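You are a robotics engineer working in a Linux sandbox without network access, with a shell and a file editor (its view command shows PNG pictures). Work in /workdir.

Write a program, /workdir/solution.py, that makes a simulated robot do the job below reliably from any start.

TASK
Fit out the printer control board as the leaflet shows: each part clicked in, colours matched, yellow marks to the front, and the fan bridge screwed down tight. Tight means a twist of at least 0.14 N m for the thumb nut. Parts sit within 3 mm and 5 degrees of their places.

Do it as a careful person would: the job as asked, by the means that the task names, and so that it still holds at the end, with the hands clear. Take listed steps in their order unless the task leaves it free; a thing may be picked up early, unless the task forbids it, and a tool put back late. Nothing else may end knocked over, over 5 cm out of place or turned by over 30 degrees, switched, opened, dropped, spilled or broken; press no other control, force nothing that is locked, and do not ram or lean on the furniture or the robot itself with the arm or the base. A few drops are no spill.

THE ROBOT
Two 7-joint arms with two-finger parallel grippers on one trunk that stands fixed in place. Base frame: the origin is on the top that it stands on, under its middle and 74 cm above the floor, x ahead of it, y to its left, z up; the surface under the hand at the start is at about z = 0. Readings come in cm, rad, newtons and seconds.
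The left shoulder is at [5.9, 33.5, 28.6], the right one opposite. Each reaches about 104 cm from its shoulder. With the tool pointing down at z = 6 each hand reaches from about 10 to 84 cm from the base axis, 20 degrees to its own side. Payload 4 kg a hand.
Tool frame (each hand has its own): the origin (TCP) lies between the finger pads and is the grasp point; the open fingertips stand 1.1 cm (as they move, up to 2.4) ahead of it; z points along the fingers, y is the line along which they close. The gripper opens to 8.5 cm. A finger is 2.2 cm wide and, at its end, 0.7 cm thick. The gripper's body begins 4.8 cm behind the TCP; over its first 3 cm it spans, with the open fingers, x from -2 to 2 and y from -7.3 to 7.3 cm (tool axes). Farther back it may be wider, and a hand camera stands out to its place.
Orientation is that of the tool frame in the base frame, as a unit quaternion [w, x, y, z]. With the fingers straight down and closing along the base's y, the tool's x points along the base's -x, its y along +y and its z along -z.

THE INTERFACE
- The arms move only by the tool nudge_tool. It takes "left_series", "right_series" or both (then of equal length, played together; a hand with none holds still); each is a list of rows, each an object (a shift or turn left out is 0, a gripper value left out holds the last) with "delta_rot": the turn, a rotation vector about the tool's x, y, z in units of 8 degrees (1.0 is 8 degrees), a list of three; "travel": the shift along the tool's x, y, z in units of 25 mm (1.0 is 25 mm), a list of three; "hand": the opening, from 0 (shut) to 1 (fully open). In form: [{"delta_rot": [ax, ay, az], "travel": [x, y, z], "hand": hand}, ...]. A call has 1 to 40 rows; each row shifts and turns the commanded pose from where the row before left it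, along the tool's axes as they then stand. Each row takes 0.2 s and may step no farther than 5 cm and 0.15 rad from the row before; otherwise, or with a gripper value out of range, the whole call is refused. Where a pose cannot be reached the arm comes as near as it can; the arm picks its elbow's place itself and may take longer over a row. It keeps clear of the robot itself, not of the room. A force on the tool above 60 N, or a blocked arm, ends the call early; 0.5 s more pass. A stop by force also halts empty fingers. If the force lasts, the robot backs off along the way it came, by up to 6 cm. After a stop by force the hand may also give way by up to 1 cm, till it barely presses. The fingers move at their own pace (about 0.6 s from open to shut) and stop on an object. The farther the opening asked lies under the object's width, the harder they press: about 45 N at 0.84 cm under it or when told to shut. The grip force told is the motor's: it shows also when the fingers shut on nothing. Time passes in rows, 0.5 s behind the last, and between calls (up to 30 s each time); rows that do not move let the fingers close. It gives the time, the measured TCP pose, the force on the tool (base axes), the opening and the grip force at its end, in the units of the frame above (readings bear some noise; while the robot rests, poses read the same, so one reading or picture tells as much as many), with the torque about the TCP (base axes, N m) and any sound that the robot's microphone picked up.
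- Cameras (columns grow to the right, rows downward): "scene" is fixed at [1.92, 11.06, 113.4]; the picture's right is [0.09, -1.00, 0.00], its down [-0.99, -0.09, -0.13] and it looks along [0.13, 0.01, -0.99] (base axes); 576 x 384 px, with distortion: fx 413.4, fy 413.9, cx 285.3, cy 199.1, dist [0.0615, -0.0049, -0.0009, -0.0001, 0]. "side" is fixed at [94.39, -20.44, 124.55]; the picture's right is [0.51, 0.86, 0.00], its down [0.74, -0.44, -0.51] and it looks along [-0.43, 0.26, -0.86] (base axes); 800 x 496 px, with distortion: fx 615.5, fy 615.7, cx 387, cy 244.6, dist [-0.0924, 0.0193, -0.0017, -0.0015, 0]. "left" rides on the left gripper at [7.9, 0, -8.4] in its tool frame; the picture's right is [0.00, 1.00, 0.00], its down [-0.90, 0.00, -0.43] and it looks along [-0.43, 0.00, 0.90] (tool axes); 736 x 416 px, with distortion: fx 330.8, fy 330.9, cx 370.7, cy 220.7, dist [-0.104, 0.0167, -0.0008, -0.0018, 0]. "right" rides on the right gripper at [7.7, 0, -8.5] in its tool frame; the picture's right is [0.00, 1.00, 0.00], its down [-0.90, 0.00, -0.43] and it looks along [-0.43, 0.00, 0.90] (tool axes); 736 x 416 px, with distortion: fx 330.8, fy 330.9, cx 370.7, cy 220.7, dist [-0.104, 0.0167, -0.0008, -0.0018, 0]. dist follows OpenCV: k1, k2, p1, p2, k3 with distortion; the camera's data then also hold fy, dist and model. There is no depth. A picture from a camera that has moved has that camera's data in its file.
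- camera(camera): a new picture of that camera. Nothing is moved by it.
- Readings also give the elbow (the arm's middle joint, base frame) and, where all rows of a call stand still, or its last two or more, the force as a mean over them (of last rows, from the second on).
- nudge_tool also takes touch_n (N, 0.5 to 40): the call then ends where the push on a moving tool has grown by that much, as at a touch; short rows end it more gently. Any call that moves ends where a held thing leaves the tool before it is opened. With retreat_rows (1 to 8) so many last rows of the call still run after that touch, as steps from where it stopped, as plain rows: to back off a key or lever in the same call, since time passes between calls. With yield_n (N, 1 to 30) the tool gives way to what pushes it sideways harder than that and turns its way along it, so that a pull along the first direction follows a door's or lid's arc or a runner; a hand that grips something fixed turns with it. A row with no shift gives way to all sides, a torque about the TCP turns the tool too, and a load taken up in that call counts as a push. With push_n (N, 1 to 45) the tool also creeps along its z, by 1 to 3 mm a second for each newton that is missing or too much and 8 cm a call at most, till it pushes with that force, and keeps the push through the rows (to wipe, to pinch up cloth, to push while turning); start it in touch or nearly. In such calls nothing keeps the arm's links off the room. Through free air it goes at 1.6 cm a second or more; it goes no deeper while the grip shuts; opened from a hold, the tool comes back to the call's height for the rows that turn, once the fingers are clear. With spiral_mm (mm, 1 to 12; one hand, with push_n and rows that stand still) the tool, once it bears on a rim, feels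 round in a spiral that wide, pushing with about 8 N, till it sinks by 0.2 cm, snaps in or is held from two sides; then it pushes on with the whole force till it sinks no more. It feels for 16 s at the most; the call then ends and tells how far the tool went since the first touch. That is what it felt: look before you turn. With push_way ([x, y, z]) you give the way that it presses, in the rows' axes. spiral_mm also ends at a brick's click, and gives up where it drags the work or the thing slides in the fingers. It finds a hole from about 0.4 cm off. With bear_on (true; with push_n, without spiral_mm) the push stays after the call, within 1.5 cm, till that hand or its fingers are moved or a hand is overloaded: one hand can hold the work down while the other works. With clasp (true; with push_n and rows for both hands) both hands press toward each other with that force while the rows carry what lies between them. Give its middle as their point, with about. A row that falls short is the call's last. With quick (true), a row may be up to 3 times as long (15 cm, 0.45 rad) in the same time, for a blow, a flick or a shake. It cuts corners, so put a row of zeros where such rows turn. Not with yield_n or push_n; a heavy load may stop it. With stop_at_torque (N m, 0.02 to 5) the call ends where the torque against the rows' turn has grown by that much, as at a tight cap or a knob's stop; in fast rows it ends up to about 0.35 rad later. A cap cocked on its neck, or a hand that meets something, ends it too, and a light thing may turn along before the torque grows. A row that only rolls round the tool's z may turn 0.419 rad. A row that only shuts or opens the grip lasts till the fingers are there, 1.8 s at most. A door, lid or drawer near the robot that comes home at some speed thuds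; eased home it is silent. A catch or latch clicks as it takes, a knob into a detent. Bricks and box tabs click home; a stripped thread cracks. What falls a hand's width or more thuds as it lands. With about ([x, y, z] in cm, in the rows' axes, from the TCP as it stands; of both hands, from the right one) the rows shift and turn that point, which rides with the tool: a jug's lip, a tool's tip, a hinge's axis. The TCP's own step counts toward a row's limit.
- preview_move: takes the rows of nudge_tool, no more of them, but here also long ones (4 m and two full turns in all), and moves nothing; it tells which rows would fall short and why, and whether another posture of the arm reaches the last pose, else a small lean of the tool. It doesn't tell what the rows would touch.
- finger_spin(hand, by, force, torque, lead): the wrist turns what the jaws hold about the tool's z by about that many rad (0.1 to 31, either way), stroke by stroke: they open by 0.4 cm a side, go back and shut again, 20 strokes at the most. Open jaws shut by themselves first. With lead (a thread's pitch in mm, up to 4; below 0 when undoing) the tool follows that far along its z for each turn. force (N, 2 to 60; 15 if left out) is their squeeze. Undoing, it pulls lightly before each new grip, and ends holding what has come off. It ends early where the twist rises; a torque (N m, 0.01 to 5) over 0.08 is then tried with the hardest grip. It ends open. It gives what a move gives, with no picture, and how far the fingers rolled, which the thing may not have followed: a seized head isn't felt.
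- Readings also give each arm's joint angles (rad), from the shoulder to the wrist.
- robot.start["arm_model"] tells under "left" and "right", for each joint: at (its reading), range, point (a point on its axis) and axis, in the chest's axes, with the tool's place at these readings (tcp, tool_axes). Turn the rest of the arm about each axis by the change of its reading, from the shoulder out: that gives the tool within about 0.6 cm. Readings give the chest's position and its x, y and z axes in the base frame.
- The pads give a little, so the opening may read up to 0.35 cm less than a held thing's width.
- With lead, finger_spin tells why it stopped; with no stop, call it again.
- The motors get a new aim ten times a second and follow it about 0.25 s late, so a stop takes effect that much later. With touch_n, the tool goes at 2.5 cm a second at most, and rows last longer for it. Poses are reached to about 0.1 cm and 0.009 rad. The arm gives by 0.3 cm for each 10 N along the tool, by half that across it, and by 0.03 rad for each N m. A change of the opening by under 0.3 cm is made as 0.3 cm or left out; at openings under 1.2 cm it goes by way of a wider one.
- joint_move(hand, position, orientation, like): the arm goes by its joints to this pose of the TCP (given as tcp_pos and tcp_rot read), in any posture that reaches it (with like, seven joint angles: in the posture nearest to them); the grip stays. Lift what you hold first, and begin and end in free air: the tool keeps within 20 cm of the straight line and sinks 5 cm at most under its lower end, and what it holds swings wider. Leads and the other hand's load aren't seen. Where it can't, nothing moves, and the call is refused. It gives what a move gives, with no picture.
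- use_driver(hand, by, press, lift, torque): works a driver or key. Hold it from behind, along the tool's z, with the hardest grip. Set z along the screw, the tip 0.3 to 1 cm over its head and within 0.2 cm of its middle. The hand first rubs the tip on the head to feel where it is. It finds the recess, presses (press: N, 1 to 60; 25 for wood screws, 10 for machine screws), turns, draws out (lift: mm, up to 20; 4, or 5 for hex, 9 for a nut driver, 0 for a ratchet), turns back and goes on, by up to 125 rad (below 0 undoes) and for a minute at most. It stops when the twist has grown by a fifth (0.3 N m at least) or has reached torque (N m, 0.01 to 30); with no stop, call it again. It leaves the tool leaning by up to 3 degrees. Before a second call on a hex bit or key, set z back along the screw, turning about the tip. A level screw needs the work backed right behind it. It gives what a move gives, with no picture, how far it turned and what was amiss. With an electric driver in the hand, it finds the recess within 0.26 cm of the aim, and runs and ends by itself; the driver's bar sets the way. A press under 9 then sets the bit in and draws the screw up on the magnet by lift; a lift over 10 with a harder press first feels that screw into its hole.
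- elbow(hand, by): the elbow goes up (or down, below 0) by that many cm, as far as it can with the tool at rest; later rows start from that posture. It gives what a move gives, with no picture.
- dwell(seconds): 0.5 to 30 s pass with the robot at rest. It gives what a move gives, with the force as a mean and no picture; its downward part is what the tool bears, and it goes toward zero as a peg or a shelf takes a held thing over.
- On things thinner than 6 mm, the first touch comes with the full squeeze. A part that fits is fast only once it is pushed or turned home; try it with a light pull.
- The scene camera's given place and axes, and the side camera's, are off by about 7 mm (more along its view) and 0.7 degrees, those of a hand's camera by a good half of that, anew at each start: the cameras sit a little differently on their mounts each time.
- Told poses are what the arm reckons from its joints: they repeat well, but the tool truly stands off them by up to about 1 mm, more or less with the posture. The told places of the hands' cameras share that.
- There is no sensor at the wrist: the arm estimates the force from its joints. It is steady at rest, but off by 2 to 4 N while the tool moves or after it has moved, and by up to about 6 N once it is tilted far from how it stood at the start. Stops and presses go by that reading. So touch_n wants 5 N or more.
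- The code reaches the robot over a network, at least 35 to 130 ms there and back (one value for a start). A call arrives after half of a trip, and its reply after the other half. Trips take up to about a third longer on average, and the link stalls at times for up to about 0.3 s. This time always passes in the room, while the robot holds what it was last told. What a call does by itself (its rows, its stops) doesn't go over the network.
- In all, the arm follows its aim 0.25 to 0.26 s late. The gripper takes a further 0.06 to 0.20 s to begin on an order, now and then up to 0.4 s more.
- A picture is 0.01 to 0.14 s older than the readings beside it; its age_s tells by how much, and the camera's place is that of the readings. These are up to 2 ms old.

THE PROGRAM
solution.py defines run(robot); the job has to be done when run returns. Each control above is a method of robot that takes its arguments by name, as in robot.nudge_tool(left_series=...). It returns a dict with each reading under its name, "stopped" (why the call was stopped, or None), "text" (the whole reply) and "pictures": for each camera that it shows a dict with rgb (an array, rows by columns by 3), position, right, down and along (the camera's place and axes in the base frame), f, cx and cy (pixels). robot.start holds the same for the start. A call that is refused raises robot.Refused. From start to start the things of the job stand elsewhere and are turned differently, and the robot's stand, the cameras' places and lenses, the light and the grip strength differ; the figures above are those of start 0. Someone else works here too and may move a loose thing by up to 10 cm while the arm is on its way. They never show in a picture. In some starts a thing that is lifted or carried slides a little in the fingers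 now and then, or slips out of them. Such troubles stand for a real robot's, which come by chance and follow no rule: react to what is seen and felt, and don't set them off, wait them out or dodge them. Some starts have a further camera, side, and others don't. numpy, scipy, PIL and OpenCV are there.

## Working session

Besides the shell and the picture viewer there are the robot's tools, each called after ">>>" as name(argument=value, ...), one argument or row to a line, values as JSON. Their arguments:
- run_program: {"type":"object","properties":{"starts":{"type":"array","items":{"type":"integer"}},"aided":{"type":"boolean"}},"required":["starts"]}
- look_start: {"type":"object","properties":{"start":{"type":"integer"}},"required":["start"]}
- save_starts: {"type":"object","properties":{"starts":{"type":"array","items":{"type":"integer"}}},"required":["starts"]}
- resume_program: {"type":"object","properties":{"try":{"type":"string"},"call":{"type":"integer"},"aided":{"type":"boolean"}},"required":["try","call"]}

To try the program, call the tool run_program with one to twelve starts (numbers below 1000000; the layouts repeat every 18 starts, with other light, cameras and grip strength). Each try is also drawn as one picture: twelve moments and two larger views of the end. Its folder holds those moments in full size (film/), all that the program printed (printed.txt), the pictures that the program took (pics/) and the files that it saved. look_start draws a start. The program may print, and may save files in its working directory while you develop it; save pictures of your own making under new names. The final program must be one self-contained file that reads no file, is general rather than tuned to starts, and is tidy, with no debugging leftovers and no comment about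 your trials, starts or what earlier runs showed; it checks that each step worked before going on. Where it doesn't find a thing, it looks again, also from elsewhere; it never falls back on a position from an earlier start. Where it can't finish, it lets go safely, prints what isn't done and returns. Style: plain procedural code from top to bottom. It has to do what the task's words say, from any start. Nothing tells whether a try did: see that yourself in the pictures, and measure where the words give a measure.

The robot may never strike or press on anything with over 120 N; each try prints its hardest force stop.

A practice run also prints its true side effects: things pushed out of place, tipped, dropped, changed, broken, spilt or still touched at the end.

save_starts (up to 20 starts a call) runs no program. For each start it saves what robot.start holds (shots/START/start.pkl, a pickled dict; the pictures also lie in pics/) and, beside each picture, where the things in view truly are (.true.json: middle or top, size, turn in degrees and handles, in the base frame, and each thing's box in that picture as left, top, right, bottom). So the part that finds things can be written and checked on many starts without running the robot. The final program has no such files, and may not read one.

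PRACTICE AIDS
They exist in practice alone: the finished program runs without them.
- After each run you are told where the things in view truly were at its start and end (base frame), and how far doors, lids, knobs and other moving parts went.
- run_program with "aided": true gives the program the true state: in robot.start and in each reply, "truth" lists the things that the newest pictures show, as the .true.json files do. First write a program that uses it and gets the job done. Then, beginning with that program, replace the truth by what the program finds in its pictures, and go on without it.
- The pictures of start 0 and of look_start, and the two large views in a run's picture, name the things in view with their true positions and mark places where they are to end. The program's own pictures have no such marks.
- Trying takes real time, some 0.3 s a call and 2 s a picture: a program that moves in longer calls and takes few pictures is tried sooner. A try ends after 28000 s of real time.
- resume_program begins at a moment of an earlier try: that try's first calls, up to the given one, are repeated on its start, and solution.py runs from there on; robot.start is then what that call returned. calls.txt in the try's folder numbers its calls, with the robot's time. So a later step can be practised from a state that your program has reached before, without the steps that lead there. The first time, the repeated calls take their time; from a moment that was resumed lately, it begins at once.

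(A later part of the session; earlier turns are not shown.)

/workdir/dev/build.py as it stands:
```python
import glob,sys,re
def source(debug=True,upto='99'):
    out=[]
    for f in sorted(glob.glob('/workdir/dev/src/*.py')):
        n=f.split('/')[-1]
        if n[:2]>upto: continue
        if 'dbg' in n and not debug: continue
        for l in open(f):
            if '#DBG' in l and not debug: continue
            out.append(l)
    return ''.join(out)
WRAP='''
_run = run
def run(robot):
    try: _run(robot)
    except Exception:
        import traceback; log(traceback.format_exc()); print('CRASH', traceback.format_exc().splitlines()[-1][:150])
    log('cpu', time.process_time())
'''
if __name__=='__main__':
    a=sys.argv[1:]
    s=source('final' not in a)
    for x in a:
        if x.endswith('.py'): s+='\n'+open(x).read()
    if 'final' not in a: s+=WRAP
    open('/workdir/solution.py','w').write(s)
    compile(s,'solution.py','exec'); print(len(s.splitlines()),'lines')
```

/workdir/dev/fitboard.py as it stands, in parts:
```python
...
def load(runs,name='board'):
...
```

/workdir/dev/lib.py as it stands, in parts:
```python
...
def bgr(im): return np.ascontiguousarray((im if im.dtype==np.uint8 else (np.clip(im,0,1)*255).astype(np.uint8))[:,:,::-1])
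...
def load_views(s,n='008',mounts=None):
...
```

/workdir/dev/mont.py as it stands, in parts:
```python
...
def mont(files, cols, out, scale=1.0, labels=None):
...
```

```bash
cd /workdir/dev/src; cat 33_find.py 34_locate.py 50_look.py 42_cell.py
```

```text
# ---------------------------------------------------------------- finding things

GRID_STEP = 0.5
GRID = np.stack(np.meshgrid(np.arange(-10, 70, GRID_STEP), np.arange(-66, 76, GRID_STEP), [0.8]), -1)[:, :, 0]
FLAT = np.array([1, 1, 0, 0, 0, 1])


def gain_over(view, pixel, paint):
    """How much better each paint explains the pixels than the paints that are expected there."""
    odds = paint_odds(sample(view.image, pixel) * view.gain).reshape(len(paint), -1)
    expected = 0.8 * odds[np.arange(len(odds)), paint] + 0.2 * odds[:, VAGUE]
    return np.clip(np.log(0.95 * odds + 0.05 * odds[:, VAGUE:VAGUE + 1]) - np.log(expected)[:, None], -3, 3)


def table_map(views, known):
    """The mean evidence for each paint over a grid just above the table."""
    total, count = 0, 0.7
    for view in views:
        eye = camera_pose(view)[:3, 3]
        pixel, depth = project(view, GRID)
        seen = in_picture(view, pixel, depth, 1).ravel()
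        away = (GRID - eye).reshape(-1, 3)
        reach, paint = np.zeros(len(away)), np.full(len(away), VAGUE)
        reach[seen], paint[seen], _ = paint_along(TABLE, pose(), eye, unit(away[seen]), view.hiders + known)
        weight = ((reach > np.linalg.norm(away, axis=1) - 2) * unit(away)[:, 2] ** 2).astype(np.float32)
        total = total + weight[:, None] * np.maximum(gain_over(view, pixel, paint), -1)
        count = count + weight[:, None]
    return (total / count).reshape(GRID.shape[:2] + (-1,))


def peaks_of(evidence_map, paints, blur, count):
    """The places where the paints show most."""
    level = np.maximum(evidence_map[..., [PAINT_NAMES.index(p) for p in paints]].max(2), 0).astype(np.float32)
    level = cv2.GaussianBlur(level, (0, 0), blur / GRID_STEP)
    window = np.ones((2 * int(1.5 * blur / GRID_STEP) + 1,) * 2)
    tops = (level == cv2.dilate(level, window)) & (level > 0.1)
    return GRID[tops][np.argsort(-level[tops])[:count]]


def best_views(views, point, known, count):
    """The views that show a point best."""
    worth = []
    for view in views:
        eye = camera_pose(view)[:3, 3]
        points = point + np.array([[0, 0, 0], [1, 1, 0], [1, -1, 0], [-1, 1, 0], [-1, -1, 0]]) * 0.8
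        reach = paint_along(TABLE, pose(), eye, unit(points - eye), view.hiders + known)[0]
        distance = np.linalg.norm(point - eye)
        worth.append((in_picture(view, *project(view, points), 4) & (reach > distance - 3.5)).mean() ** 2 / distance)
    return [views[k] for k in np.argsort(worth)[::-1][:count] if worth[k] > 0.1 * max(worth)]


def yaws(count, full=2 * np.pi):
    return turn(np.arange(count)[:, None] * full / count * Z)


def scorer(thing, views, centre, radius, known):
    closeups = [evidence(view, centre, radius, known) for view in views]
    return lambda frames: region_score(thing, frames, closeups)[0]


def find_flat(thing, views, known, places, height, rots, slack):
    """The best pose, with its score, of a thing that stands level near one of the places."""
    low, high = bounds(thing)
    found = []
    for place in places:
        centre = np.r_[place[:2], height] + (low + high)[2] / 2 * Z
        score = scorer(thing, best_views(views, centre, known, 4), centre,
                       np.linalg.norm(high - low) / 2 + 1.5 * slack, known)
        frames, values = climb(score, pose(rots, np.r_[place[:2], height]), np.zeros(3),
                               FLAT * [slack, slack, 0, 0, 0, 0.15], 2, 10)
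        found.append((values[0], frames[0]))
    return max(found, key=lambda f: f[0], default=(0, None))


def match_board(view, frame, slack):
    """The board's edges matched in one view, whose camera may be off by the slack; None if they don't fit."""
    score = scorer(BOARD, [view], frame[:3, 3], 16, [])
    frame = climb(score, frame[None].copy(), np.zeros(3), FLAT * slack * [1, 1, 0, 0, 0, 0.03], 1, 6, 5)[0][0]
    frame, matches = fit_edges(BOARD, frame, [view], (5, 4, 3, 2), 0.3, (1, 1, 1, 0.02, 0.02, 0.05))
    if matches and len(matches[0].weight) > 150 and edge_agreement(matches, frame) > 0.35:
        return matches[0]
    return None


def match_fingers(view):
    """The fingers' edges matched in a view, from the best of several first guesses."""
    fingers, bare = view.hiders[0][0], Record(**{**vars(view), "hiders": []})
    score = scorer(fingers, [bare], view.tool[:3, 3], 8, [])
    frame = climb(score, view.tool[None].copy(), np.zeros(3), [0.4, 0.4, 0.4, 0, 0, 0], 1, 6, 5)[0][0]
    ray = unit(frame[:3, 3] - view.told[:3, 3])
    fits = [fit_edges(fingers, pose(at=by * ray) @ frame, [bare], (9, 6, 4, 3, 2), 0.15, (1, 1, 1, 0.01, 0.01, 0.01))
            for by in (-0.4, 0.4, 1.2)]
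    frame, matches = max(fits, key=lambda fit: edge_agreement(fit[1], fit[0]))
    return matches[0] if edge_agreement(matches, frame) > 0.4 else None


def calibrate(hands, views, board):
    """Correct the hand cameras' mounts from the fingers and the board; gives the board's pose."""
    showing = [v for v in views if in_picture(v, *project(v, board[:3, 3]), 0)]
    on_board = [m for m in (match_board(v, board, 0.7) for v in showing) if m]
    on_fingers = [m for m in map(match_fingers, views[::2]) if m]
    names = [hand.name for hand in hands]

    def errors(value):
        frame = board @ twist(value[12:])
        return np.concatenate([
            edge_errors(m, frame if k < len(on_board) else m.view.tool,
                        m.view.told @ twist(value[6 * names.index(m.view.hand):][:6]))
            for k, m in enumerate(on_board + on_fingers)])

    value = np.r_[hands[0].mount, hands[1].mount, np.zeros(6)]
    spread = np.r_[np.tile([0.5, 0.5, 0.5, 0.01, 0.01, 0.01], 2), 2, 2, 0.004, 1e-5, 1e-5, 0.1]
    weight = np.concatenate([0.2 * m.weight for m in on_board] + [m.weight for m in on_fingers])
    for scale in (10, 3, 1.2):
        value = solve(errors, weight, value, spread, scale)
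    hands[0].mount[:], hands[1].mount[:] = value[:6], value[6:12]
    log("calibrate", len(on_board), len(showing), len(on_fingers), value, [round(float(np.median(np.abs(edge_errors(m, board @ twist(value[12:]), camera_pose(m.view))))), 1) for m in on_board], [round(float(np.median(np.abs(edge_errors(m, m.view.tool, camera_pose(m.view))))), 1) for m in on_fingers])  #DBG
    return board @ twist(value[12:])


def middle_of(thing):
    return np.mean(bounds(thing), 0)


def turn_onto(a, b):
    """The least turn that takes one direction onto another."""
    axis = np.cross(a, b)
    if np.linalg.norm(axis) < 1e-6:
        axis = 1e-9 * np.cross(a, np.eye(3)[np.abs(a).argmin()])
    return turn(unit(axis) * np.arccos(np.clip(a @ b, -1, 1)))


def resting_ways(thing):
    """The directions in the thing's frame that may point down when it rests on a level top."""
    if "ways" not in thing.cache:
        hull = ConvexHull(corners_of(thing))
        ways = []
        for normal in hull.equations[:, :3]:
            face = hull.simplices[hull.equations[:, :3] @ normal > 0.9999]
            plane = turn_onto(normal, Z)[:2].T
            outline = cv2.convexHull((hull.points[face.ravel()] @ plane).astype(np.float32))
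            if cv2.pointPolygonTest(outline, tuple(middle_of(thing) @ plane), True) > 0.02 and \
                    all(normal @ way < 0.999 for way in ways):
                ways.append(normal)
        thing.cache["ways"] = np.array(ways)
    return thing.cache["ways"]


def corners_of(thing):
    square = np.array(list(itertools.product((-1, 1), repeat=3)))
    circle = np.array([(np.cos(a), np.sin(a), z) for a in np.arange(24) * np.pi / 12 for z in (-1, 1)])
    return np.concatenate([middle + half * (circle if is_round else square)
                           for middle, half, is_round in zip(thing.middle, thing.half, thing.round)
                           if half[2] > 0.03])


def distinct(thing, frames, count):
    """The first few of the poses that differ from each other."""
    kept = []
    for frame in frames:
        if len(kept) < count and not any(is_like(thing, frame, other, 0.5, 0.45) for other in kept):
            kept.append(frame)
    return kept


def is_like(thing, a, b, distance, angle):
    """Whether two poses put a thing in the same place, a ring's turn about its axis aside."""
    apart = np.arccos(min(1, abs(a[:3, 2] @ b[:3, 2]))) if thing.round.all() else angle_between(a[:3, :3], b[:3, :3])
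    return apart < angle and np.linalg.norm(carry(a, middle_of(thing)) - carry(b, middle_of(thing))) < distance


def search_part(thing, views, centre, slack, known):
    """A few likely poses of a small thing near a point, by its colours alone, with their scores."""
    middle = middle_of(thing)
    radius = np.linalg.norm(bounds(thing)[1] - middle)
    closeups = [evidence(view, centre, radius + 1.5 * slack + 0.5, known) for view in views]
    corners = corners_of(thing).astype(np.float32)

    def score(frames):
        sunk = np.maximum(-(frames[:, 2, :3].astype(np.float32) @ corners.T).min(1) - frames[:, 2, 3] - 0.1, 0)
        return region_score(thing, frames, closeups)[0] - 10 * sunk ** 2 * len(views)

    downs = np.r_[np.eye(3), -np.eye(3)] if not thing.round.all() else np.array([-Z, X, unit(X - Z)])
    rots = (yaws(14)[:, None] @ np.array([turn_onto(down, -Z) for down in downs])).reshape(-1, 3, 3)
    frames, values = climb(score, pose(rots, centre - rots @ middle), middle,
                           [0.6 * slack, 0.6 * slack, 0.4, 0.3, 0.3, 0.3], 8, 9, 10)
    return distinct(thing, frames[values > values[0] - 0.2 * abs(values[0]) - 0.1], 3), closeups


def settled(thing, frame, known):
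    """The pose close by in which the thing rests on the level top under it, or None."""
    ways, middle = resting_ways(thing) @ frame[:3, :3].T, middle_of(thing)
    rot = turn_onto(ways[ways[:, 2].argmin()], -Z) @ frame[:3, :3]
    level = pose(rot, carry(frame, middle) - rot @ middle)
    above = carry(frame, middle) + 0.5 * Z
    top = above[2] - paint_along(TABLE, pose(), above, -Z[None], known)[0][0]
    drop = carry(level, corners_of(thing))[:, 2].min() - top
    return shift(z=-drop) @ level if abs(drop) < 0.6 else None


def judge(thing, frame, matches, closeups):
    """How well a pose fits: its colours, for each unit of the area that the thing usually shows, and its edges."""
    usual = surface_of(thing)[2].sum(1).mean() * sum(c.weight * c.share for c in closeups)
    colours, edges = region_score(thing, frame[None], closeups)[0][0] / (usual + 1e-6), edge_agreement(matches, frame)
    return Record(frame=frame, matches=matches, colours=colours, edges=edges, value=colours + 1.5 * edges,
                  amount=colours * surface_of(thing)[2].sum(1).mean())


def polish(thing, frame, views, closeups, known):
    """The better of the free and the resting fit from a pose."""
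    step = np.linalg.norm(np.subtract(*bounds(thing))) / 45 + 0.04
    free = judge(thing, *fit_edges(thing, frame, views, (4, 2, 2), step, known=known), closeups)
    level = settled(thing, free.frame, known)
    if level is None:
        return free
    resting = judge(thing, *fit_edges(thing, level, views, (4, 2, 2), step, FLAT * 0.5 + 1e-5, np.eye(3), known), closeups)
    resting.value += 0.2
    return max(free, resting, key=lambda fit: fit.value)


def half_turned(thing, frame):
    return frame @ pose(turn(np.pi * Z))


def locate_part(thing, views, centre, slack, known):
    """The best fit of a small thing near a point."""
    guesses, closeups = search_part(thing, views, centre, slack, known)
    best = max((polish(thing, guess, views, closeups, known) for guess in guesses), key=lambda fit: fit.value)
    return max(best, polish(thing, half_turned(thing, best.frame), views, closeups, known), key=lambda fit: fit.value)


# ---------------------------------------------------------------- looking

SURVEY = [(38, 16), (13, 16), (16, 52), (46, 50), (36, 36)]


def take_view(cell, hand):
    picture = note_readings(cell, cell.robot.camera(camera=hand.name))["pictures"][hand.name]
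    view = make_view(picture, hand.mount)
    view.hand, view.read, view.gap = hand.name, hand.read, hand.gap
    dump("view", dict(packview(view), truth=getattr(cell, "truth", None), joints=[h.joints for h in cell.hands], gaps=[h.gap for h in cell.hands], reads=[h.read for h in cell.hands], tag=getattr(cell, "tag", None)))  #DBG
    return view


def aim_camera(hand, point, distance, rots):
    """Tool poses with the given orientations that put a point on the camera's axis."""
    return pose(rots, point - (rots @ (hand.camera[:3, 3] + distance * hand.camera[:3, 2])))


def leaning(rolls, leans):
    """Orientations of a tool that points down, turned about the vertical and leaning about its own y."""
    return np.array([turn(roll * Z) @ DOWN @ turn(lean * Y) for roll in rolls for lean in leans])


def make_cell(robot):
    hands = [make_hand(name, robot.start) for name in ("left", "right")]
    trunk = [rod("grey", 0, 0, 0, 5, 10), box("black", -2, 0, 5, 11, 19, 6.4)]
    for hand in hands:
        trunk += [rod("white", *hand.points[0, :2], 0, 18, 9.4),
                  box("white", hand.points[0, 0] - 4, hand.points[0, 1], 0, 10, 4, 6)]
    cell = Record(robot=robot, hands=hands, parts=[], views=[], furniture={
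        "trunk": (shape(trunk), pose()),
        "mast": (shape([box("black", 0, 0, 0, 130, 6.5, 4)]), pose(turn(-12.3 * DEG * Y), (0, 0, 9)))})
    note_readings(cell, robot.start)
    return cell
```

```bash
cd /workdir/dev/src; cat 40_arm.py 41_moves.py; cat ../t_collect.py
```

```text
# ---------------------------------------------------------------- the arms

FULL_GAP = 8.5
ARM_BALLS = [(1, 1, 3, 0.0, 7.0)] + [(1, 1, 3, t, 6.3) for t in (0.12, 0.24, 0.36, 0.48)] + \
    [(2, 1, 3, t, 6.0) for t in (0.6, 0.73, 0.86)] + [(3, 3, 5, 0.0, 7.2)] + \
    [(3, 3, 5, t, 5.6) for t in (0.17, 0.33)] + [(4, 3, 5, t, 4.9) for t in (0.47, 0.6, 0.73, 0.86)] + \
    [(5, 5, 6, 0.0, 5.9), (5, 5, 6, 0.25, 5.2), (5, 5, 6, 0.5, 4.4), (6, 5, 6, 0.75, 4.4)]
UPPER_ARM, WRIST = 7, 15
HAND_BALLS = np.array([(0, 0, -14.8, 4.4), (0, 0, -12, 4.4), (0, 1.9, -8.3, 2.9), (0, -1.9, -8.3, 2.9),
                       (0, 0, -6.2, 2.3), (8.1, 0, -9.6, 2.6), (5.4, 0, -11, 1.5), (-4.1, 0, -9, 2.1),
                       (-4.1, 0, -10.9, 2.1)] + [(5.5, y, -14.8, 2.6) for y in (-3, -1, 1, 3)])


def make_hand(name, start):
    model = start["arm_model"][name]
    chest = pose(np.array(start["chest axes"], float).T, np.array(start["chest position"], float))
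    points = carry(chest, np.array(model["point"], float))
    link, first, last, share, radius = (np.array(column) for column in zip(*ARM_BALLS))
    tool_axes = Rotation.from_matrix(np.array(model["tool_axes"], float).T).as_matrix()
    return Record(name=name, axes=unit(np.array(model["axis"], float)) @ chest[:3, :3].T, points=points,
                  at=np.array(model["at"], float), limits=np.array(model["range"], float).T,
                  home=chest @ pose(tool_axes, np.array(model["tcp"], float)), side=np.sign(points[0, 1]),
                  ball_link=link, ball_radius=radius,
                  ball_home=points[first] + share[:, None] * (points[last] - points[first]),
                  mount=np.zeros(6), offset=np.zeros(3), held=None, order=FULL_GAP)


def link_frames(hand, joints):
    rots = turn(hand.axes * (joints - hand.at)[..., None])
    steps = pose(rots, hand.points - (rots @ hand.points[..., None])[..., 0])
    return np.stack(list(itertools.accumulate(np.swapaxes(steps, 0, 1), np.matmul)), 1)


def tool_at(hand, joints):
    return link_frames(hand, np.atleast_2d(joints))[:, 6] @ hand.home


def strain(hand, joints):
    """How near each joint is to an end of its range: 0 when far, -1 or 1 at the lower or upper end."""
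    zone = np.array([0.8, 0.5, 0.8, 0.4, 0.8, 0.4, 0.6])
    return np.clip(1 - (hand.limits[1] - joints) / zone, 0, 2) - np.clip(1 - (joints - hand.limits[0]) / zone, 0, 2)


def solve_arm(hand, targets, seeds, rounds=12, wrap=False):
    """Joint angles near the seeds that put the tool at the targets, and whether they do."""
    joints = np.array(seeds, float)
    for step in range(rounds + 1):
        frames = link_frames(hand, joints)
        tool = frames[:, 6] @ hand.home
        error = np.c_[(targets[:, :3, 3] - tool[:, :3, 3]) / 30,
                      turn_vector(targets[:, :3, :3] @ np.swapaxes(tool[:, :3, :3], 1, 2))]
        size = np.linalg.norm(error, axis=1, keepdims=True)
        if step == rounds:
            return joints, (size[:, 0] < 0.004) & (np.abs(strain(hand, joints)).max(1) < 0.85)
        axes = (frames[..., :3, :3] @ hand.axes[..., None])[..., 0]
        points = (frames[..., :3, :3] @ hand.points[..., None])[..., 0] + frames[..., :3, 3]
        slope = np.concatenate([np.cross(axes, tool[:, None, :3, 3] - points) / 30, axes], 2)
        ease = -0.2 * strain(hand, joints) * (step < rounds - 3)
        want = error * np.minimum(1, 0.8 / (size + 1e-9)) - (ease[:, None] @ slope)[:, 0]
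        square = np.swapaxes(slope, 1, 2) @ slope + (1e-4 + 0.03 * np.minimum(size, 1))[..., None] * np.eye(6)
        joints = joints + ease + (slope @ np.linalg.solve(square, want[..., None]))[..., 0]
        if wrap:
            joints[:, ::2] = (joints[:, ::2] + np.pi) % (2 * np.pi) - np.pi
        joints[:, 1::2] = np.clip(joints[:, 1::2], *hand.limits[:, 1::2])


def postures(hand, targets, kinds=4):
    """Several postures for each target: the target's index and the joint angles of each."""
    if not hasattr(hand, "seeds"):
        random = np.random.default_rng(0)
        seeds = random.uniform([-2.6, -0.5, -1.6, 0.3, -2.2, -1.9, 0], [2.6, 1.5, 1.6, 2.5, 2.2, 1.9, 0], (30000, 7))
        frames = link_frames(hand, seeds)
        hand.seeds = seeds[carry(frames[:, 2], hand.points[3:4])[:, 0, 2] > 45]
        hand.seed_tools = tool_at(hand, hand.seeds)
    keys = [np.c_[t[:, :3, 3] - 31 * t[:, :3, 2], 25 * t[:, :3, 2]] for t in (targets, hand.seed_tools)]
    apart = (keys[1] ** 2).sum(1) - 2 * keys[0] @ keys[1].T + 25 * (hand.seeds[:, [2, 4]] ** 2).sum(1)
    nearest = np.argpartition(apart, kinds - 1, axis=1)[:, :kinds - 1]
    seeds = np.concatenate([np.tile(hand.joints, (len(targets), 1, 1)), hand.seeds[nearest]], 1).reshape(-1, 7)
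    index = np.repeat(np.arange(len(targets)), kinds)
    rest = np.swapaxes(tool_at(hand, seeds)[:, :3, :3], 1, 2) @ targets[index, :3, :3]
    roll = np.arctan2(rest[:, 1, 0] - rest[:, 0, 1], rest[:, 0, 0] + rest[:, 1, 1])
    seeds[:, 6] += roll * np.sign(hand.axes[6] @ hand.home[:3, 2])
    joints, reached = solve_arm(hand, targets[index], seeds, 16, wrap=True)
    return index[reached], joints[reached]


def hand_balls(gap, held=None):
    """Balls (x, y, z, radius) in the tool's frame that cover the hand and what it holds."""
    tip, face = finger_tip(gap), gap / 2
    finger = [(x, face + 0.35, tip - 0.35 - 0.6 * k, 0.35) for x in (-0.75, -0.25, 0.25, 0.75) for k in range(6)]
    finger += [(x, face + y, tip, 0) for x in (-1.1, -0.37, 0.37, 1.1) for y in (0, 0.7)]
    finger += [(x, face + 0.95, tip - 1.0 - 0.7 * k, 0.4) for x in (-0.38, 0.38) for k in range(4)]
    finger += [(x, face + y, tip - z, r) for x in (-0.7, 0.7)
               for y, z, r in ((0.9, 4.5, 1.1), (2.3, 4.9, 1.1), (0.3, 6.5, 1.4))]
    finger += [(0, (face + 2.6) * (1 - t) + 5.6 * t, (tip - 5) * (1 - t) - 6.8 * t, 1.9) for t in (0.35, 0.7, 1)]
    balls = [HAND_BALLS, finger, np.array(finger) * [1, -1, 1, 1]]
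    if held is not None:
        thing, in_hand = held
        balls.append(np.c_[carry(in_hand, hull_points(thing)), np.full(len(hull_points(thing)), 0.05)])
    return np.concatenate(balls)


def hull_points(thing):
    """A few points spread over the thing's edges."""
    if "hull" not in thing.cache:
        solid, place, _ = edge_points(thing, 50 * X, 0.25)
        points = thing.middle[solid] + thing.half[solid] * place
        chosen = list(np.unique((points @ sphere_points(40).T).argmax(0)))
        apart = np.linalg.norm(points[:, None] - points[chosen], axis=2).min(1)
        while apart.max() > 0.5 and len(chosen) < 70:
            chosen.append(apart.argmax())
            apart = np.minimum(apart, np.linalg.norm(points - points[chosen[-1]], axis=1))
        thing.cache["hull"] = points[chosen]
    return thing.cache["hull"]


def load_of(hand):
    return None if hand.held is None else (hand.held.thing, hand.held.in_hand)


def arm_balls(hand, joints, balls):
    """Middles (postures x balls x 3) and radii of the balls that cover the arm, then the hand."""
    frames = link_frames(hand, np.atleast_2d(joints))
    links = frames[:, hand.ball_link]
    middles = (links[..., :3, :3] @ hand.ball_home[..., None])[..., 0] + links[..., :3, 3]
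    return (np.concatenate([middles, carry(frames[:, 6] @ hand.home, balls[:, :3])], 1),
            np.r_[hand.ball_radius, balls[:, 3]])


def room_clearance(things, middles, radii, table=True):
    """The least distance (up to 4 cm) from each set of balls to the table and the things."""
    flat, flat_radii = middles.reshape(-1, 3), np.tile(radii, len(middles))
    least = np.minimum(flat[:, 2] - flat_radii, 4) if table else np.full(len(flat), 4.0)
    for thing, frame in things:
        low, high = bounds(thing)
        local = (flat - frame[:3, 3]) @ frame[:3, :3]
        near = np.flatnonzero((np.abs(local - (low + high) / 2) - (high - low) / 2).max(1) - flat_radii < least)
        if len(near):
            least[near] = np.minimum(least[near], distance_to(thing, local[near]) - flat_radii[near])
    return least.reshape(len(middles), -1).min(1)


def ball_clearance(middles, radii, others, other_radii):
    """The least distance between two sets of balls, set by set."""
    a, b = middles.astype(np.float32), others.astype(np.float32)
    square = (a * a).sum(2)[:, :, None] + (b * b).sum(2)[:, None] - 2 * a @ np.swapaxes(b, 1, 2)
    return (np.sqrt(np.maximum(square, 0)) - (radii[:, None] + other_radii).astype(np.float32)).min((1, 2))


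def arm_clearance(hand, joints, balls, things, other_arm=None):
    middles, radii = arm_balls(hand, joints, balls)
    own_foot = hand.points[0] + np.outer([-12, -8, -4, 0, 4, 8], Z)
    least = np.minimum.reduce([
        room_clearance(things, middles[:, 2:], radii[2:]),
        ball_clearance(middles[:, WRIST:], radii[WRIST:], middles[:, :UPPER_ARM], radii[:UPPER_ARM]),
        ball_clearance(middles[:, WRIST:], radii[WRIST:], own_foot[None], np.full(6, 4.9))])
    if other_arm is not None:
        least = np.minimum(least, ball_clearance(middles, radii, *other_arm))
    return least


# ---------------------------------------------------------------- moving

def note_readings(cell, reply):
    for hand in cell.hands:
        if hand.name + "_tcp_pos" in reply:
            w, x, y, z = reply[hand.name + "_tcp_rot"]
            hand.read = pose(Rotation.from_quat([x, y, z, w]).as_matrix(), np.array(reply[hand.name + "_tcp_pos"]))
            hand.tool = pose(at=hand.offset) @ hand.read
            hand.joints = np.array(reply[hand.name + "_joint angles"], float)
            hand.gap = reply[hand.name + "_finger_gap"]
            hand.force = np.array(reply[hand.name + "_contact_force"], float)
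    log_reply(cell, reply)  #DBG
    return reply


def rows_through(start, poses, step=4.8, sweep=0.145):
    """Rows that lead the tool from a pose through others, in steps no longer than given."""
    rows = []
    for end in poses:
        change = inverse(start) @ end
        vector = turn_vector(change[:3, :3])
        count = int(np.ceil(max(np.linalg.norm(change[:3, 3]) / step, np.linalg.norm(vector) / sweep, 1e-6)))
        for k in range(count):
            rows.append({"travel": (change[:3, 3] @ turn(vector * k / count) / count / 2.5).tolist(),
                         "delta_rot": (vector / count / (8 * DEG)).tolist()})
        start = end
    return rows


def play(cell, hand, rows, **options):
    """Send rows to one arm, 40 at a time, till they are done or a call is stopped."""
    for first in range(0, len(rows), 40):
        reply = note_readings(cell, cell.robot.nudge_tool(**{hand.name + "_series": rows[first:first + 40]}, **options))
        if reply["stopped"]:
            break
    return reply


def slide(cell, hand, *poses, step=2.5, **options):
    """Move the tool along straight lines through the poses."""
    return play(cell, hand, rows_through(hand.tool, poses, step), **options)


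def set_gap(cell, hand, gap):
    hand.order = gap
    return play(cell, hand, [{"hand": float(np.clip(gap / FULL_GAP, 0, 1))}])


def other_of(cell, hand):
    return cell.hands[hand is cell.hands[0]]


def arm_now(hand):
    return arm_balls(hand, hand.joints, hand_balls(hand.gap, load_of(hand)))


def obstacles(cell, without=None):
    """The furniture and every part that is not in a hand, as (thing, pose) pairs."""
    return list(cell.furniture.values()) + [(p.thing, p.frame) for p in cell.parts if p.frame is not None
                                            and p is not without and all(h.held is not p for h in cell.hands)]


def fill_path(waypoints, step=0.05):
    pieces = [np.linspace(a, b, int(np.abs(b - a).max() / step) + 2)[1:] for a, b in zip(waypoints, waypoints[1:])]
    return np.concatenate([[waypoints[0]]] + pieces)


def path_is_clear(hand, path, balls, things, other_arm):
    """Whether a path keeps its distance, which may shrink only close to its ends."""
    if (arm_clearance(hand, path[::5], balls, things, other_arm) < -1.5).any():
        return False
    clear = arm_clearance(hand, path, balls, things, other_arm)
    moved = np.r_[0, np.cumsum(np.abs(np.diff(path, axis=0)).max(1))] * 4
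    return (clear >= np.minimum(2.0, np.minimum(clear[0] + moved, clear[-1] + moved[-1] - moved) - 0.3)).all()


def plan_path(hand, goal, balls, things, other_arm):
    """Waypoints in joint space from the present posture to the goal, or None."""
    ends = np.array([hand.joints, goal])
    tools = tool_at(hand, ends)
    stages = [[[], []]]
    for back, up in ((0, 6), (5, 5), (4, 14), (6, 26)):
        raised = pose(at=up * Z) @ tools @ shift(z=-back)
        joints, reached = solve_arm(hand, raised, ends)
        stages.append([[joints[k]] if reached[k] else stages[-1][k] for k in (0, 1)])
    routes = [a[0] + b[1] for a, b in itertools.product(stages, stages)]
    random = np.random.default_rng(1)
    for _ in range(40):
        stage = stages[random.integers(len(stages))]
        middle = ends.mean(0) * [1, 0.5, 1, 0.8, 1, 1, 1] + random.normal(0, 0.45, 7)
        routes.append(stage[0] + [np.clip(middle, hand.limits[0] + 0.2, hand.limits[1] - 0.2)] + stage[1])
    routes = {np.array(route).tobytes(): np.array([ends[0]] + route + [goal]) for route in routes}
    for route in sorted(routes.values(), key=lambda r: np.linalg.norm(np.diff(r, axis=0), axis=1).sum()):
        if path_is_clear(hand, fill_path(route), balls, things, other_arm):
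            return route
    return None


def thin_out(tools):
    """The fewest of the poses that can follow each other as single rows."""
    kept = [0]
    for k in range(2, len(tools)):
        change = inverse(tools[kept[-1]]) @ tools[k]
        if np.linalg.norm(change[:3, 3]) > 4.8 or angle_between(change[:3, :3], np.eye(3)) > 0.145:
            kept.append(k - 1)
    return tools[kept[1:] + [len(tools) - 1]]


def rows_fall_short(cell, hand, poses):
    poses = np.asarray(poses)[np.unique(np.linspace(0, len(poses) - 1, 40).round().astype(int))]
    reply = cell.robot.preview_move(**{hand.name + "_series": rows_through(hand.tool, poses, 400, 3)})
    if "short" in reply["text"]: log("preview", reply["text"][:260])  #DBG
    return "short" in reply["text"]


def follow(cell, hand, route, target, onward=()):
    """Drive along a route in joint space to the target: by rows where they get there, else by joints."""
    tools = thin_out(tool_at(hand, fill_path(route, 0.01)))
    tools[-1] = target
    if not rows_fall_short(cell, hand, list(tools) + list(onward)):
        reply = slide(cell, hand, *tools, step=4.9)
    else:
        for joints in fill_path(route, 1.2)[1:]:
            tool = tool_at(hand, joints)[0]
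            x, y, z, w = Rotation.from_matrix(tool[:3, :3]).as_quat()
            try:
                reply = note_readings(cell, cell.robot.joint_move(
                    hand=hand.name, position=tool[:3, 3].tolist(), orientation=[w, x, y, z], like=joints.tolist()))
            except cell.robot.Refused as refusal:
                log("joint_move refused", refusal)  #DBG
                return False
            if reply["stopped"]:
                break
    return not reply["stopped"] and is_near(hand.tool, target, 0.6, 0.05)


def is_near(a, b, distance, angle):
    return np.linalg.norm(a[:3, 3] - b[:3, 3]) < distance and angle_between(a[:3, :3], b[:3, :3]) < angle


def effort(hand, joints):
    """Roughly the seconds that it takes to get into postures, plus a charge for strained joints."""
    away = np.abs(joints - hand.joints) * [2.2, 2.2, 2.0, 1.8, 1.6, 1.4, 1.3]
    return np.linalg.norm(away, axis=-1) + 3 * (strain(hand, joints) ** 2).sum(-1)


def make_way(cell, hand, sweep):
    """Move an idle arm till it is clear of the balls that the other arm will sweep through."""
    balls, things = hand_balls(hand.gap, load_of(hand)), obstacles(cell)
    here = hand.tool[:3, 3]
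    places = [here + [x, hand.side * y, z] for x in (-10, 0, 10) for y in (0, 12, 25) for z in (6, 16)]
    places += [(x, hand.side * y, 30) for x, y in ((40, 25), (40, 45), (30, 65), (10, 75), (-15, 70))]
    rolls = [turn(a * Z) @ DOWN for a in np.arange(4) * np.pi / 2] + [hand.tool[:3, :3]]
    targets = np.array([pose(rot, np.array(place, float)) for place in places for rot in rolls])
    index, joints = postures(hand, targets, 2)
    for k in np.argsort(effort(hand, joints)):
        if arm_clearance(hand, joints[k], balls, things, sweep)[0] > 3.5:
            route = plan_path(hand, joints[k], balls, things, arm_now(other_of(cell, hand)))
            if route is not None and follow(cell, hand, route, targets[index[k]]):
                return True
    return False


def go(cell, hand, joints, target, onward=(), may_shoo=True):
    """Bring the tool to the target in the given posture; the other arm makes way if it has to."""
    other = other_of(cell, hand)
    balls, things = hand_balls(hand.gap, load_of(hand)), obstacles(cell)
    route = plan_path(hand, joints, balls, things, None if may_shoo else arm_now(other))
    if route is None:
        return False
    if may_shoo:
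        beyond = solve_arm(hand, np.array(onward), np.tile(joints, (len(onward), 1)))[0] if len(onward) else []
        middles, radii = arm_balls(hand, fill_path(list(route) + list(beyond), 0.12), balls)
        sweep = middles[:, radii > 1].reshape(1, -1, 3), np.tile(radii[radii > 1] + 1.5, len(middles))
        if ball_clearance(*arm_now(other), *sweep)[0] < 1.5:
            make_way(cell, other, sweep)
            route = plan_path(hand, joints, balls, things, arm_now(other))
    return route is not None and follow(cell, hand, route, target, onward)


def go_to_best(cell, options, may_shoo=True):
    """Go to the cheapest of (hand, targets, costs) options that is in reach. Gives the hand and target."""
    choices, things = [], obstacles(cell)
    for hand, targets, costs in options:
        index, joints = postures(hand, targets)
        if len(index):
            clear = arm_clearance(hand, joints, hand_balls(hand.gap, load_of(hand)), things) > 1.0
            totals = np.broadcast_to(costs, len(targets))[index] + effort(hand, joints)
            choices += [(totals[k], hand, joints[k], targets[index[k]]) for k in np.flatnonzero(clear)]
    for _, hand, joints, target in sorted(choices, key=lambda c: c[0])[:8]:
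        if go(cell, hand, joints, target, may_shoo=may_shoo):
            return hand, target
    return None, None
def run(robot):
    cell=make_cell(robot); L,R=cell.hands
    for h in cell.hands: h.camera=inverse(h.read)@make_view(robot.start['pictures'][h.name],h.mount).told
    truth={}
    def learn():
        for t in getattr(cell,'truth',[]): truth[(t['name'],round(t['centre'][0]),round(t['centre'][1]))]=t
    dump('start',{k:v for k,v in robot.start.items() if k!='pictures'})
    cell.furniture['all']=(shape([box('white',0,0,0,27,30,80)]),shift(62,10,0))
    cell.furniture['low']=(shape([box('white',0,0,0,7,70,200)]),shift(35,0,0))
    cell.tag='survey'
    for h in cell.hands:
        for x,y in SURVEY:
            T=aim_camera(h,np.array([x,h.side*y,0.]),41,leaning([0,np.pi] ,[25*DEG]))
            r=go_to_best(cell,[(h,T,0)]); log('survey',h.name,x,y,r[0] is not None,h.tool[:3,3],h.joints)
            take_view(cell,h); learn()
    T=list(truth.values()); dump('truth',T)
    lf=[t for t in T if t['name']=='leaflet']
    lf=min(lf,key=lambda t:abs(t['centre'][1]))
    del cell.furniture['all']
    Fl=pose(turn(lf['yaw']*DEG*Z),(*lf['centre'][:2],0))
    cell.furniture['leaflet']=(shape([box('white',0,0,0,27,42,19.3)]),Fl)
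    cell.furniture['low']=(shape([box('white',0,0,0,6.4,70,200)]),shift(35,0,0))
    b=np.array(lf['centre'][:2]+[0.]); d=Fl[:3,1]*np.sign(Fl[:3,1]@b); b=b-23*d; b[2]=1.56
    cell.tag='board'
    for h in cell.hands:
        for roll,lean,dist in ((0,0,21),(90,15,21),(-90,-5,21),(0,-15,19)):
            T=aim_camera(h,b,dist,leaning([roll*DEG+np.arctan2(d[1],d[0])+e for e in (0,.3,-.3)],[lean*DEG]))
            r=go_to_best(cell,[(h,T,np.array([0,1,1.]))]); log('board',h.name,roll,r[0] is not None,h.tool[:3,3],h.joints)
            if r[0]: take_view(cell,h)
    todo=[t for t in truth.values() if any(k in t['name'] for k in ('spacer','driver','bridge','processor','relay','fuse','terminal','nut')) and t['centre'][1]<66]
    todo.sort(key=lambda t:t['centre'][1])
    for t in todo:
        c=np.array(t['centre'],float); cell.tag=(t['name'],t['centre'])
        opts=[]
        for h in cell.hands:
            T=aim_camera(h,c,22 if 'bridge' in t['name'] else 19,leaning(np.arange(8)*np.pi/4,[0,15*DEG,-15*DEG]))@shift(y=-6)
            T=T[[room_clearance(obstacles(cell),*[carry(np.array([a,a@shift(y=12)]),hand_balls(8.5)[:,:3]),hand_balls(8.5)[:,3]]).min()>1.5 for a in T]]
            if len(T): opts.append((h,T,0 if h.side*c[1]>0 else 2))
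        h,T=go_to_best(cell,opts); log(t['name'],c,h and h.name)
        if h is None: continue
        take_view(cell,h)
        j,ok=solve_arm(h,(T@shift(y=12))[None],h.joints[None])
        if ok[0] and go(cell,h,j[0],T@shift(y=12)): take_view(cell,h)
```

View /workdir/start0/pics/000_side.png

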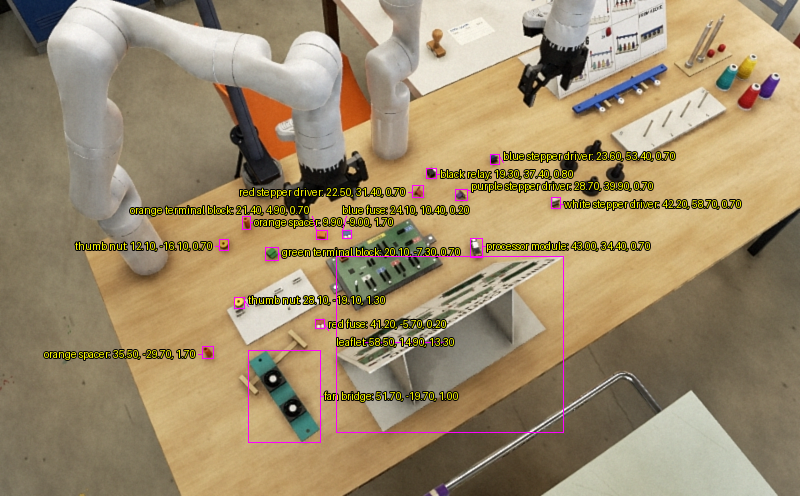

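```bash
cd /workdir/dev; cat mont.py; cat cal_all.py boot.py fitfurn.py | head -150; python3 -c "
from lib import *
hands,V=load_views(38)
S=[v for v in V if v.tag=='survey']
cv2.imwrite('/workdir/viz/a.png',mont([cv2.resize(bgr(v.image),(490,277)) for v in S],3))
T=pickle.load(open('truth.pkl','rb'))
for t in T[2]: print(t)
" 2>&1 | cut -c1-260
```

```text
import cv2, numpy as np, sys
def mont(files, cols, out, scale=1.0, labels=None):
    ims=[cv2.imread(f) if isinstance(f,str) else f for f in files]
    ims=[cv2.resize(i,None,fx=scale,fy=scale,interpolation=cv2.INTER_AREA if scale<1 else cv2.INTER_CUBIC) for i in ims]
    h=max(i.shape[0] for i in ims); w=max(i.shape[1] for i in ims)
    rows=(len(ims)+cols-1)//cols
    M=np.zeros((rows*h,cols*w,3),np.uint8)
    for k,i in enumerate(ims):
        M[k//cols*h:k//cols*h+i.shape[0],k%cols*w:k%cols*w+i.shape[1]]=i
        if labels: cv2.putText(M,str(labels[k]),(k%cols*w+3,k//cols*h+14),0,0.5,(255,0,255),1)
    cv2.imwrite(out,M)
from lib import *
out={}
for s in map(int,sys.argv[1:]) if sys.argv[1:] else range(36,48):
    t=time.time(); hands,V=load_views(s); S=[v for v in V if v.tag=='survey']
    M=table_map(S,[]); val,B=find_flat(BOARD,S,[],peaks_of(M,['board'],4,2),BOARD_HEIGHT,yaws(16),1.5)
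    log(s,val,B[:3,3],yaw_of(B),time.time()-t)
    B=calibrate(hands,[v for v in V if v.tag in('survey','board')],B); log('  ',B[:3,3],yaw_of(B),time.time()-t)
    out[s]=([h.mount for h in hands],B)
if not sys.argv[1:]: pickle.dump(out,open('cal.pkl','wb'))
from lib import *
CAL=pickle.load(open('cal.pkl','rb')); TR=pickle.load(open('truth.pkl','rb')); SH={}; OUT=[]
for s in range(36,48):
    t0=time.time(); hands,V=load_views(s,mounts=CAL[s][0]); B=CAL[s][1]; known=[(BOARD,B)]
    for t in TR[s%18]:
        if 'holder' in t['name']: known.append((HOLDER,pose(turn(t['yaw']*DEG*Z),t['centre'][:2]+[0])))
    line=[]
    for t in TR[s%18]:
        n=t['name']; th=SH.get(n) or kind_shape(n)
        if th is None: continue
        SH[n]=th; c=np.array(t['centre'],float); vs=best_views(V,c,known,4)
        if "fan" in n: continue
        if 0:
            hyp=[pose(turn(t['yaw']*DEG*Z)@turn(a*DEG*X)@turn(b*DEG*Y),c)@shift(z=-.7) for a in (0,-t['tilt'],t['tilt']) for b in ((0,) if a else (0,-t['tilt'],t['tilt']))]; cl=[evidence(v,c,13,known) for v in vs]
        fit=locate_part(th,vs,c,.7,known); F,m=fit.frame,fit.matches
        e=carry(F,middle_of(th))-c; ag=edge_agreement(m,F)
        dt=abs(tilt_of(F)-t['tilt']); dt=min(dt,abs(180-tilt_of(F)-t['tilt'])) if th.round.all() else dt
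        ok=np.linalg.norm(e)<.25 and dt<6
        OUT.append(dict(s=s,name=n,F=F,views=[[id(x) for x in V].index(id(v)) for v in vs],ok=ok,ag=ag,score=fit.colours))
        if not ok: line.append('%s e%.1f dt%.0f ag%.2f sc%.1f'%(n[:12],np.linalg.norm(e),dt,ag,fit.colours))
    log(s,time.time()-t0,'; '.join(line))
pickle.dump(OUT,open('boot.pkl','wb'))
for n in list(SH)[:1]+list(SH)[2:]: log(n,np.percentile([o['ag'] for o in OUT if o['name']==n and o['ok']] or [0],[0,50]),np.percentile([o['score'] for o in OUT if o['name']==n and o['ok']] or [0],[0,50]))
from lib import *
CAL=pickle.load(open('cal.pkl','rb')); TR=pickle.load(open('truth.pkl','rb'))
def hold(p):
    s=[box('white',0,0,0,p.t,p.l,p.w)]
    for x,l,w,h in ((p.x1,p.l1,p.w1,p.h1),(p.x2,p.l1,p.w1,p.h1),(p.x3,p.l3,p.w3,p.h3),(p.x4,p.l4,p.w3,p.h3)):
        s+=[box('white',x,p.y,p.t,h,l,w),box('grey',x,p.y,p.t,h+.003,l-p.wall*2,w-p.wall*2)]
    return shape(s+[rod('white',x,p.py,p.t,1.8,.5) for x in (p.x1,p.x2)])
def rest(p): return shape([box('pale',0,0,0,p.t,2*p.x-p.b,p.s)]+[box('pale',k*p.x,0,0,p.h,p.b,p.w) for k in(-1,1)])
def leaf(p): return shape([box('white',0,.2,0,p.h,p.w,.4)])
def board(p):
    s=[box("board",0,0,-.16,0,p.l,p.w),box("vague",0,0,-1.0,-.16,20,12),box("grey",0,0,-BOARD_HEIGHT,-p.bt,p.bl,p.bw),box("vague",0,0,-BOARD_HEIGHT,-1.002,27.4,2.4),
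       box("yellow",p.fx,p.fy,0,.004,p.fl,p.fw),box("green",p.gx,p.ty,0,p.th,p.gl,p.tw),box("black",p.gx,p.ty,0,p.th+.002,p.gl-p.wall*2,p.tw-p.wall*2),box("black",p.ox,p.ty,0,p.th+.002,p.ol-p.wall*2,p.tw-p.wall*2),box("orange",p.ox,p.ty,0,p.th,p.ol,p.tw)]
    for c,k in zip(DRIVER_PLACES,(-1.5,-.5,.5,1.5)):
        x=k*p.dp
        s+=[box("black",x+a*p.dr,p.dy,0,p.dh,p.dw,p.dl) for a in(-1,1)]+[box("white" if c=="white" else "vague",x,p.ly,0,.004,p.ll,p.lw),rod("black",x,p.cy,0,p.ch,p.cd),rod("white",x,p.cy,p.ch,p.ch+.01,p.cd)]
    for a in(-1,1):
        s+=[box("black",p.px+a*p.pr,p.py,0,p.ph,p.pw,p.pl),box("black",p.rx+a*p.rr,p.ry,0,p.rh,p.rw,p.rl),box("black",p.ux,p.uy+a*p.ud,0,p.uh,p.ul,p.uw),box("vague",-9.2,-2.6+a*1.8,0,.004,2.04,1.15),rod("metal",a*p.sx,p.sy,0,p.sh,p.sd),rod("vague",a*12.7,0,-1.0,-.7,.95)]
    s+=[box("black",x,y,0,.1,w,d) for x,y,w,d in((-4.4,.2,.6,.5),(-4.4,-2.2,.8,1.4),(6.2,.4,1.,.4),(7.8,-1.2,1.2,1.2))]
    return shape(s)
K={'white parts holder':(hold,dict(t=.6,l=19,w=10,x1=-7.1,x2=-2.35,x3=2.4,x4=7.1,y=-2.55,l1=2.2,w1=.85,h1=1.2,l3=2.55,w3=1.35,h3=1.45,l4=2.05,wall=.22,py=2.6)),
'bridge rest':(rest,dict(t=.6,x=7,b=1,s=1,h=1.4,w=5.2)),'leaflet':(leaf,dict(h=29.,w=42.)),
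'board':(board,dict(l=21,w=13,bt=1.,bl=23,bw=14.6,fx=-1.4,fy=-5.94,fl=4.62,fw=.85,gx=3.4,ox=7.8,ty=-4.8,th=1.,gl=2.27,ol=1.77,tw=1.04,wall=.16,dp=3.8,dr=.635,dy=3.8,dh=.77,dw=.42,dl=2.24,ly=1.9,ll=2.04,lw=1.15,cy=5.8,ch=.7,cd=.58,px=-1.4,pr=.762,py=-2.2,ph=.78,pw=.43,pl=3.98,rx=3.,rr=.505,ry=-.8,rh=.72,rw=.52,rl=1.42,ux=-7.2,uy=-2.6,ud=1.8,uh=.66,ul=2.,uw=.62,sx=9.2,sy=3.8,sh=4.75,sd=.5))}
II={k:[] for k in K}; ims=[]
for s in (36,38,39,40,41,42,43,46,47):
    V=load_views(s,mounts=CAL[s][0])[1]
    for v in V:
        if v.tag=='board': II['board'].append(dict(F=CAL[s][1],V=[v]))
    for t in TR[s%18]:
        if t['name'] in K:
            F=pose(turn(t['yaw']*DEG*Z),t['centre'][:2]+[0])
            if t['name']=='leaflet':
                F=F@shift(y=-9.65); vs=[v for v in V if v.tag=='survey']; th=leaf(Record(h=29,w=42))
                fits=[fit_edges(th,F@pose(turn(-a*DEG*X)),vs,(6,4,2),.6,(.1,.3,.1,.05,.002,.01)) for a in (18,23,28)]
                F=max(fits,key=lambda f:edge_agreement(f[1],f[0]))[0]
            else: vs=best_views(V,F[:3,3],[],6)
            II[t['name']].append(dict(F=F,V=vs,t=t))
for key in sys.argv[1:] or K:
    fn,p0=K[key]; names=list(p0); x=np.array([p0[k] for k in names],float); x0=x.copy(); I=II[key]
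    for it,search in enumerate((4,3,2,2)):
        A=np.diag(np.full(len(x),1/(.05 if key!='leaflet' else 1)**2)); b=A@(x-x0); res=[]
        for o in I:
            th=fn(Record(**dict(zip(names,x))))
            F,ms=fit_edges(th,o['F'],o['V'],(search,),.15 if key!='leaflet' else .5); o['F']=F; o['th']=th
            if not ms: continue
            def err(v):
                t=fn(Record(**dict(zip(names,v[6:])))); G=F@twist(v[:6])
                return np.concatenate([(project(m.view,carry(G,t.middle[m.solid]+t.half[m.solid]*m.place))[0]*m.normal).sum(1)-m.target for m in ms])
            v=np.r_[np.zeros(6),x]; e=err(v); J=np.stack([(err(v+1e-4*d)-e)/1e-4 for d in np.eye(len(v))],1)
            w=np.concatenate([m.weight for m in ms])/(1+(e/.8)**2)**2; H=J.T@(w[:,None]*J); g=J.T@(w*e); H[:6,:6]+=np.eye(6)*10
            S=H[6:,:6]@np.linalg.inv(H[:6,:6]); A+=H[6:,6:]-S@H[:6,6:]; b+=g[6:]-S@g[:6]; res.append(edge_agreement(ms,F))
        x=x-np.linalg.solve(A,b)
    log(key,len(I),np.mean(res),' '.join('%s=%.3f'%(k,v) for k,v in zip(names,x)))
    log('   tilts',np.array([tilt_of(o['F']) for o in I]).round(1)[:14],'z',np.array([o['F'][2,3] for o in I]).round(2)[:14])
    if key=='leaflet': log(np.array([(inverse(pose(turn(o['t']['yaw']*DEG*Z),o['t']['centre'][:2]+[0]))@o['F'])[1,3] for o in I]))
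    ims+=[overlay(o['V'][0],o['th'],o['F'],out=400,step=.15) for o in I[:3]]
mont(ims,3,'/workdir/viz/a.png')
Traceback (most recent call last):
  File "<string>", line 5, in <module>
    cv2.imwrite('/workdir/viz/a.png',mont([cv2.resize(bgr(v.image),(490,277)) for v in S],3))
                                     ~~~~^^^^^^^^^^^^^^^^^^^^^^^^^^^^^^^^^^^^^^^^^^^^^^^^^^^
TypeError: mont() missing 1 required positional argument: 'out'
```

```bash
cd /workdir/dev; python3 -c "
from lib import *
hands,V=load_views(38)
S=[v for v in V if v.tag=='survey']
mont([cv2.resize(bgr(v.image),(490,277)) for v in S],3,'/workdir/viz/a.png')
T=pickle.load(open('truth.pkl','rb'))
for t in T[2]: print(t['name'],t['centre'],t['size'],t['yaw'],t['tilt'])
" 2>&1 | cut -c1-200
```

```text
orange spacer [37.9, -24.3, 1.7] [1.3, 1.3, 3.4] -50.0 0
orange spacer [14.2, 4.3, 1.7] [1.3, 1.3, 3.4] -60.0 0
fan bridge [43.3, -14.0, 2.1] [20.6, 4.4, 1.4] -90.0 0
purple stepper driver [25.0, 39.3, 0.7] [1.5, 2.0, 2.3] 156.0 103
red stepper driver [21.3, 62.8, 0.7] [1.5, 2.0, 2.3] 81.0 103
blue stepper driver [21.3, 25.8, 0.7] [1.5, 2.0, 2.3] -153.0 103
white stepper driver [26.1, 31.3, 0.7] [1.5, 2.0, 2.3] 20.0 103
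processor module [45.7, 12.1, 0.7] [1.8, 4.5, 1.3] 114.0 0
black relay [20.6, 6.1, 0.8] [1.6, 2.0, 2.2] 157.0 90
red fuse [37.8, -18.1, 0.5] [1.9, 0.5, 2.0] -86.0 59
blue fuse [22.7, 21.5, 0.2] [1.9, 0.5, 2.0] 34.0 87
green terminal block [44.2, -1.2, 0.7] [2.0, 1.4, 2.2] 90.0 90
orange terminal block [53.4, -14.3, 0.7] [1.5, 1.4, 2.2] 147.0 90
thumb nut [18.7, -24.1, 0.7] [2.2, 2.2, 1.3] 130.0 0
thumb nut [16.1, -5.4, 0.7] [2.2, 2.2, 1.3] 65.0 0
bridge rest [43.3, -14.0, 0.7] [15.0, 5.2, 1.4] -90.0 0
leaflet [62.3, 11.9, 13.3] [42.0, 19.3, 26.5] -90.0 0
white parts holder [31.7, -10.3, 0.9] [19.0, 10.0, 1.8] -86.0 0
```

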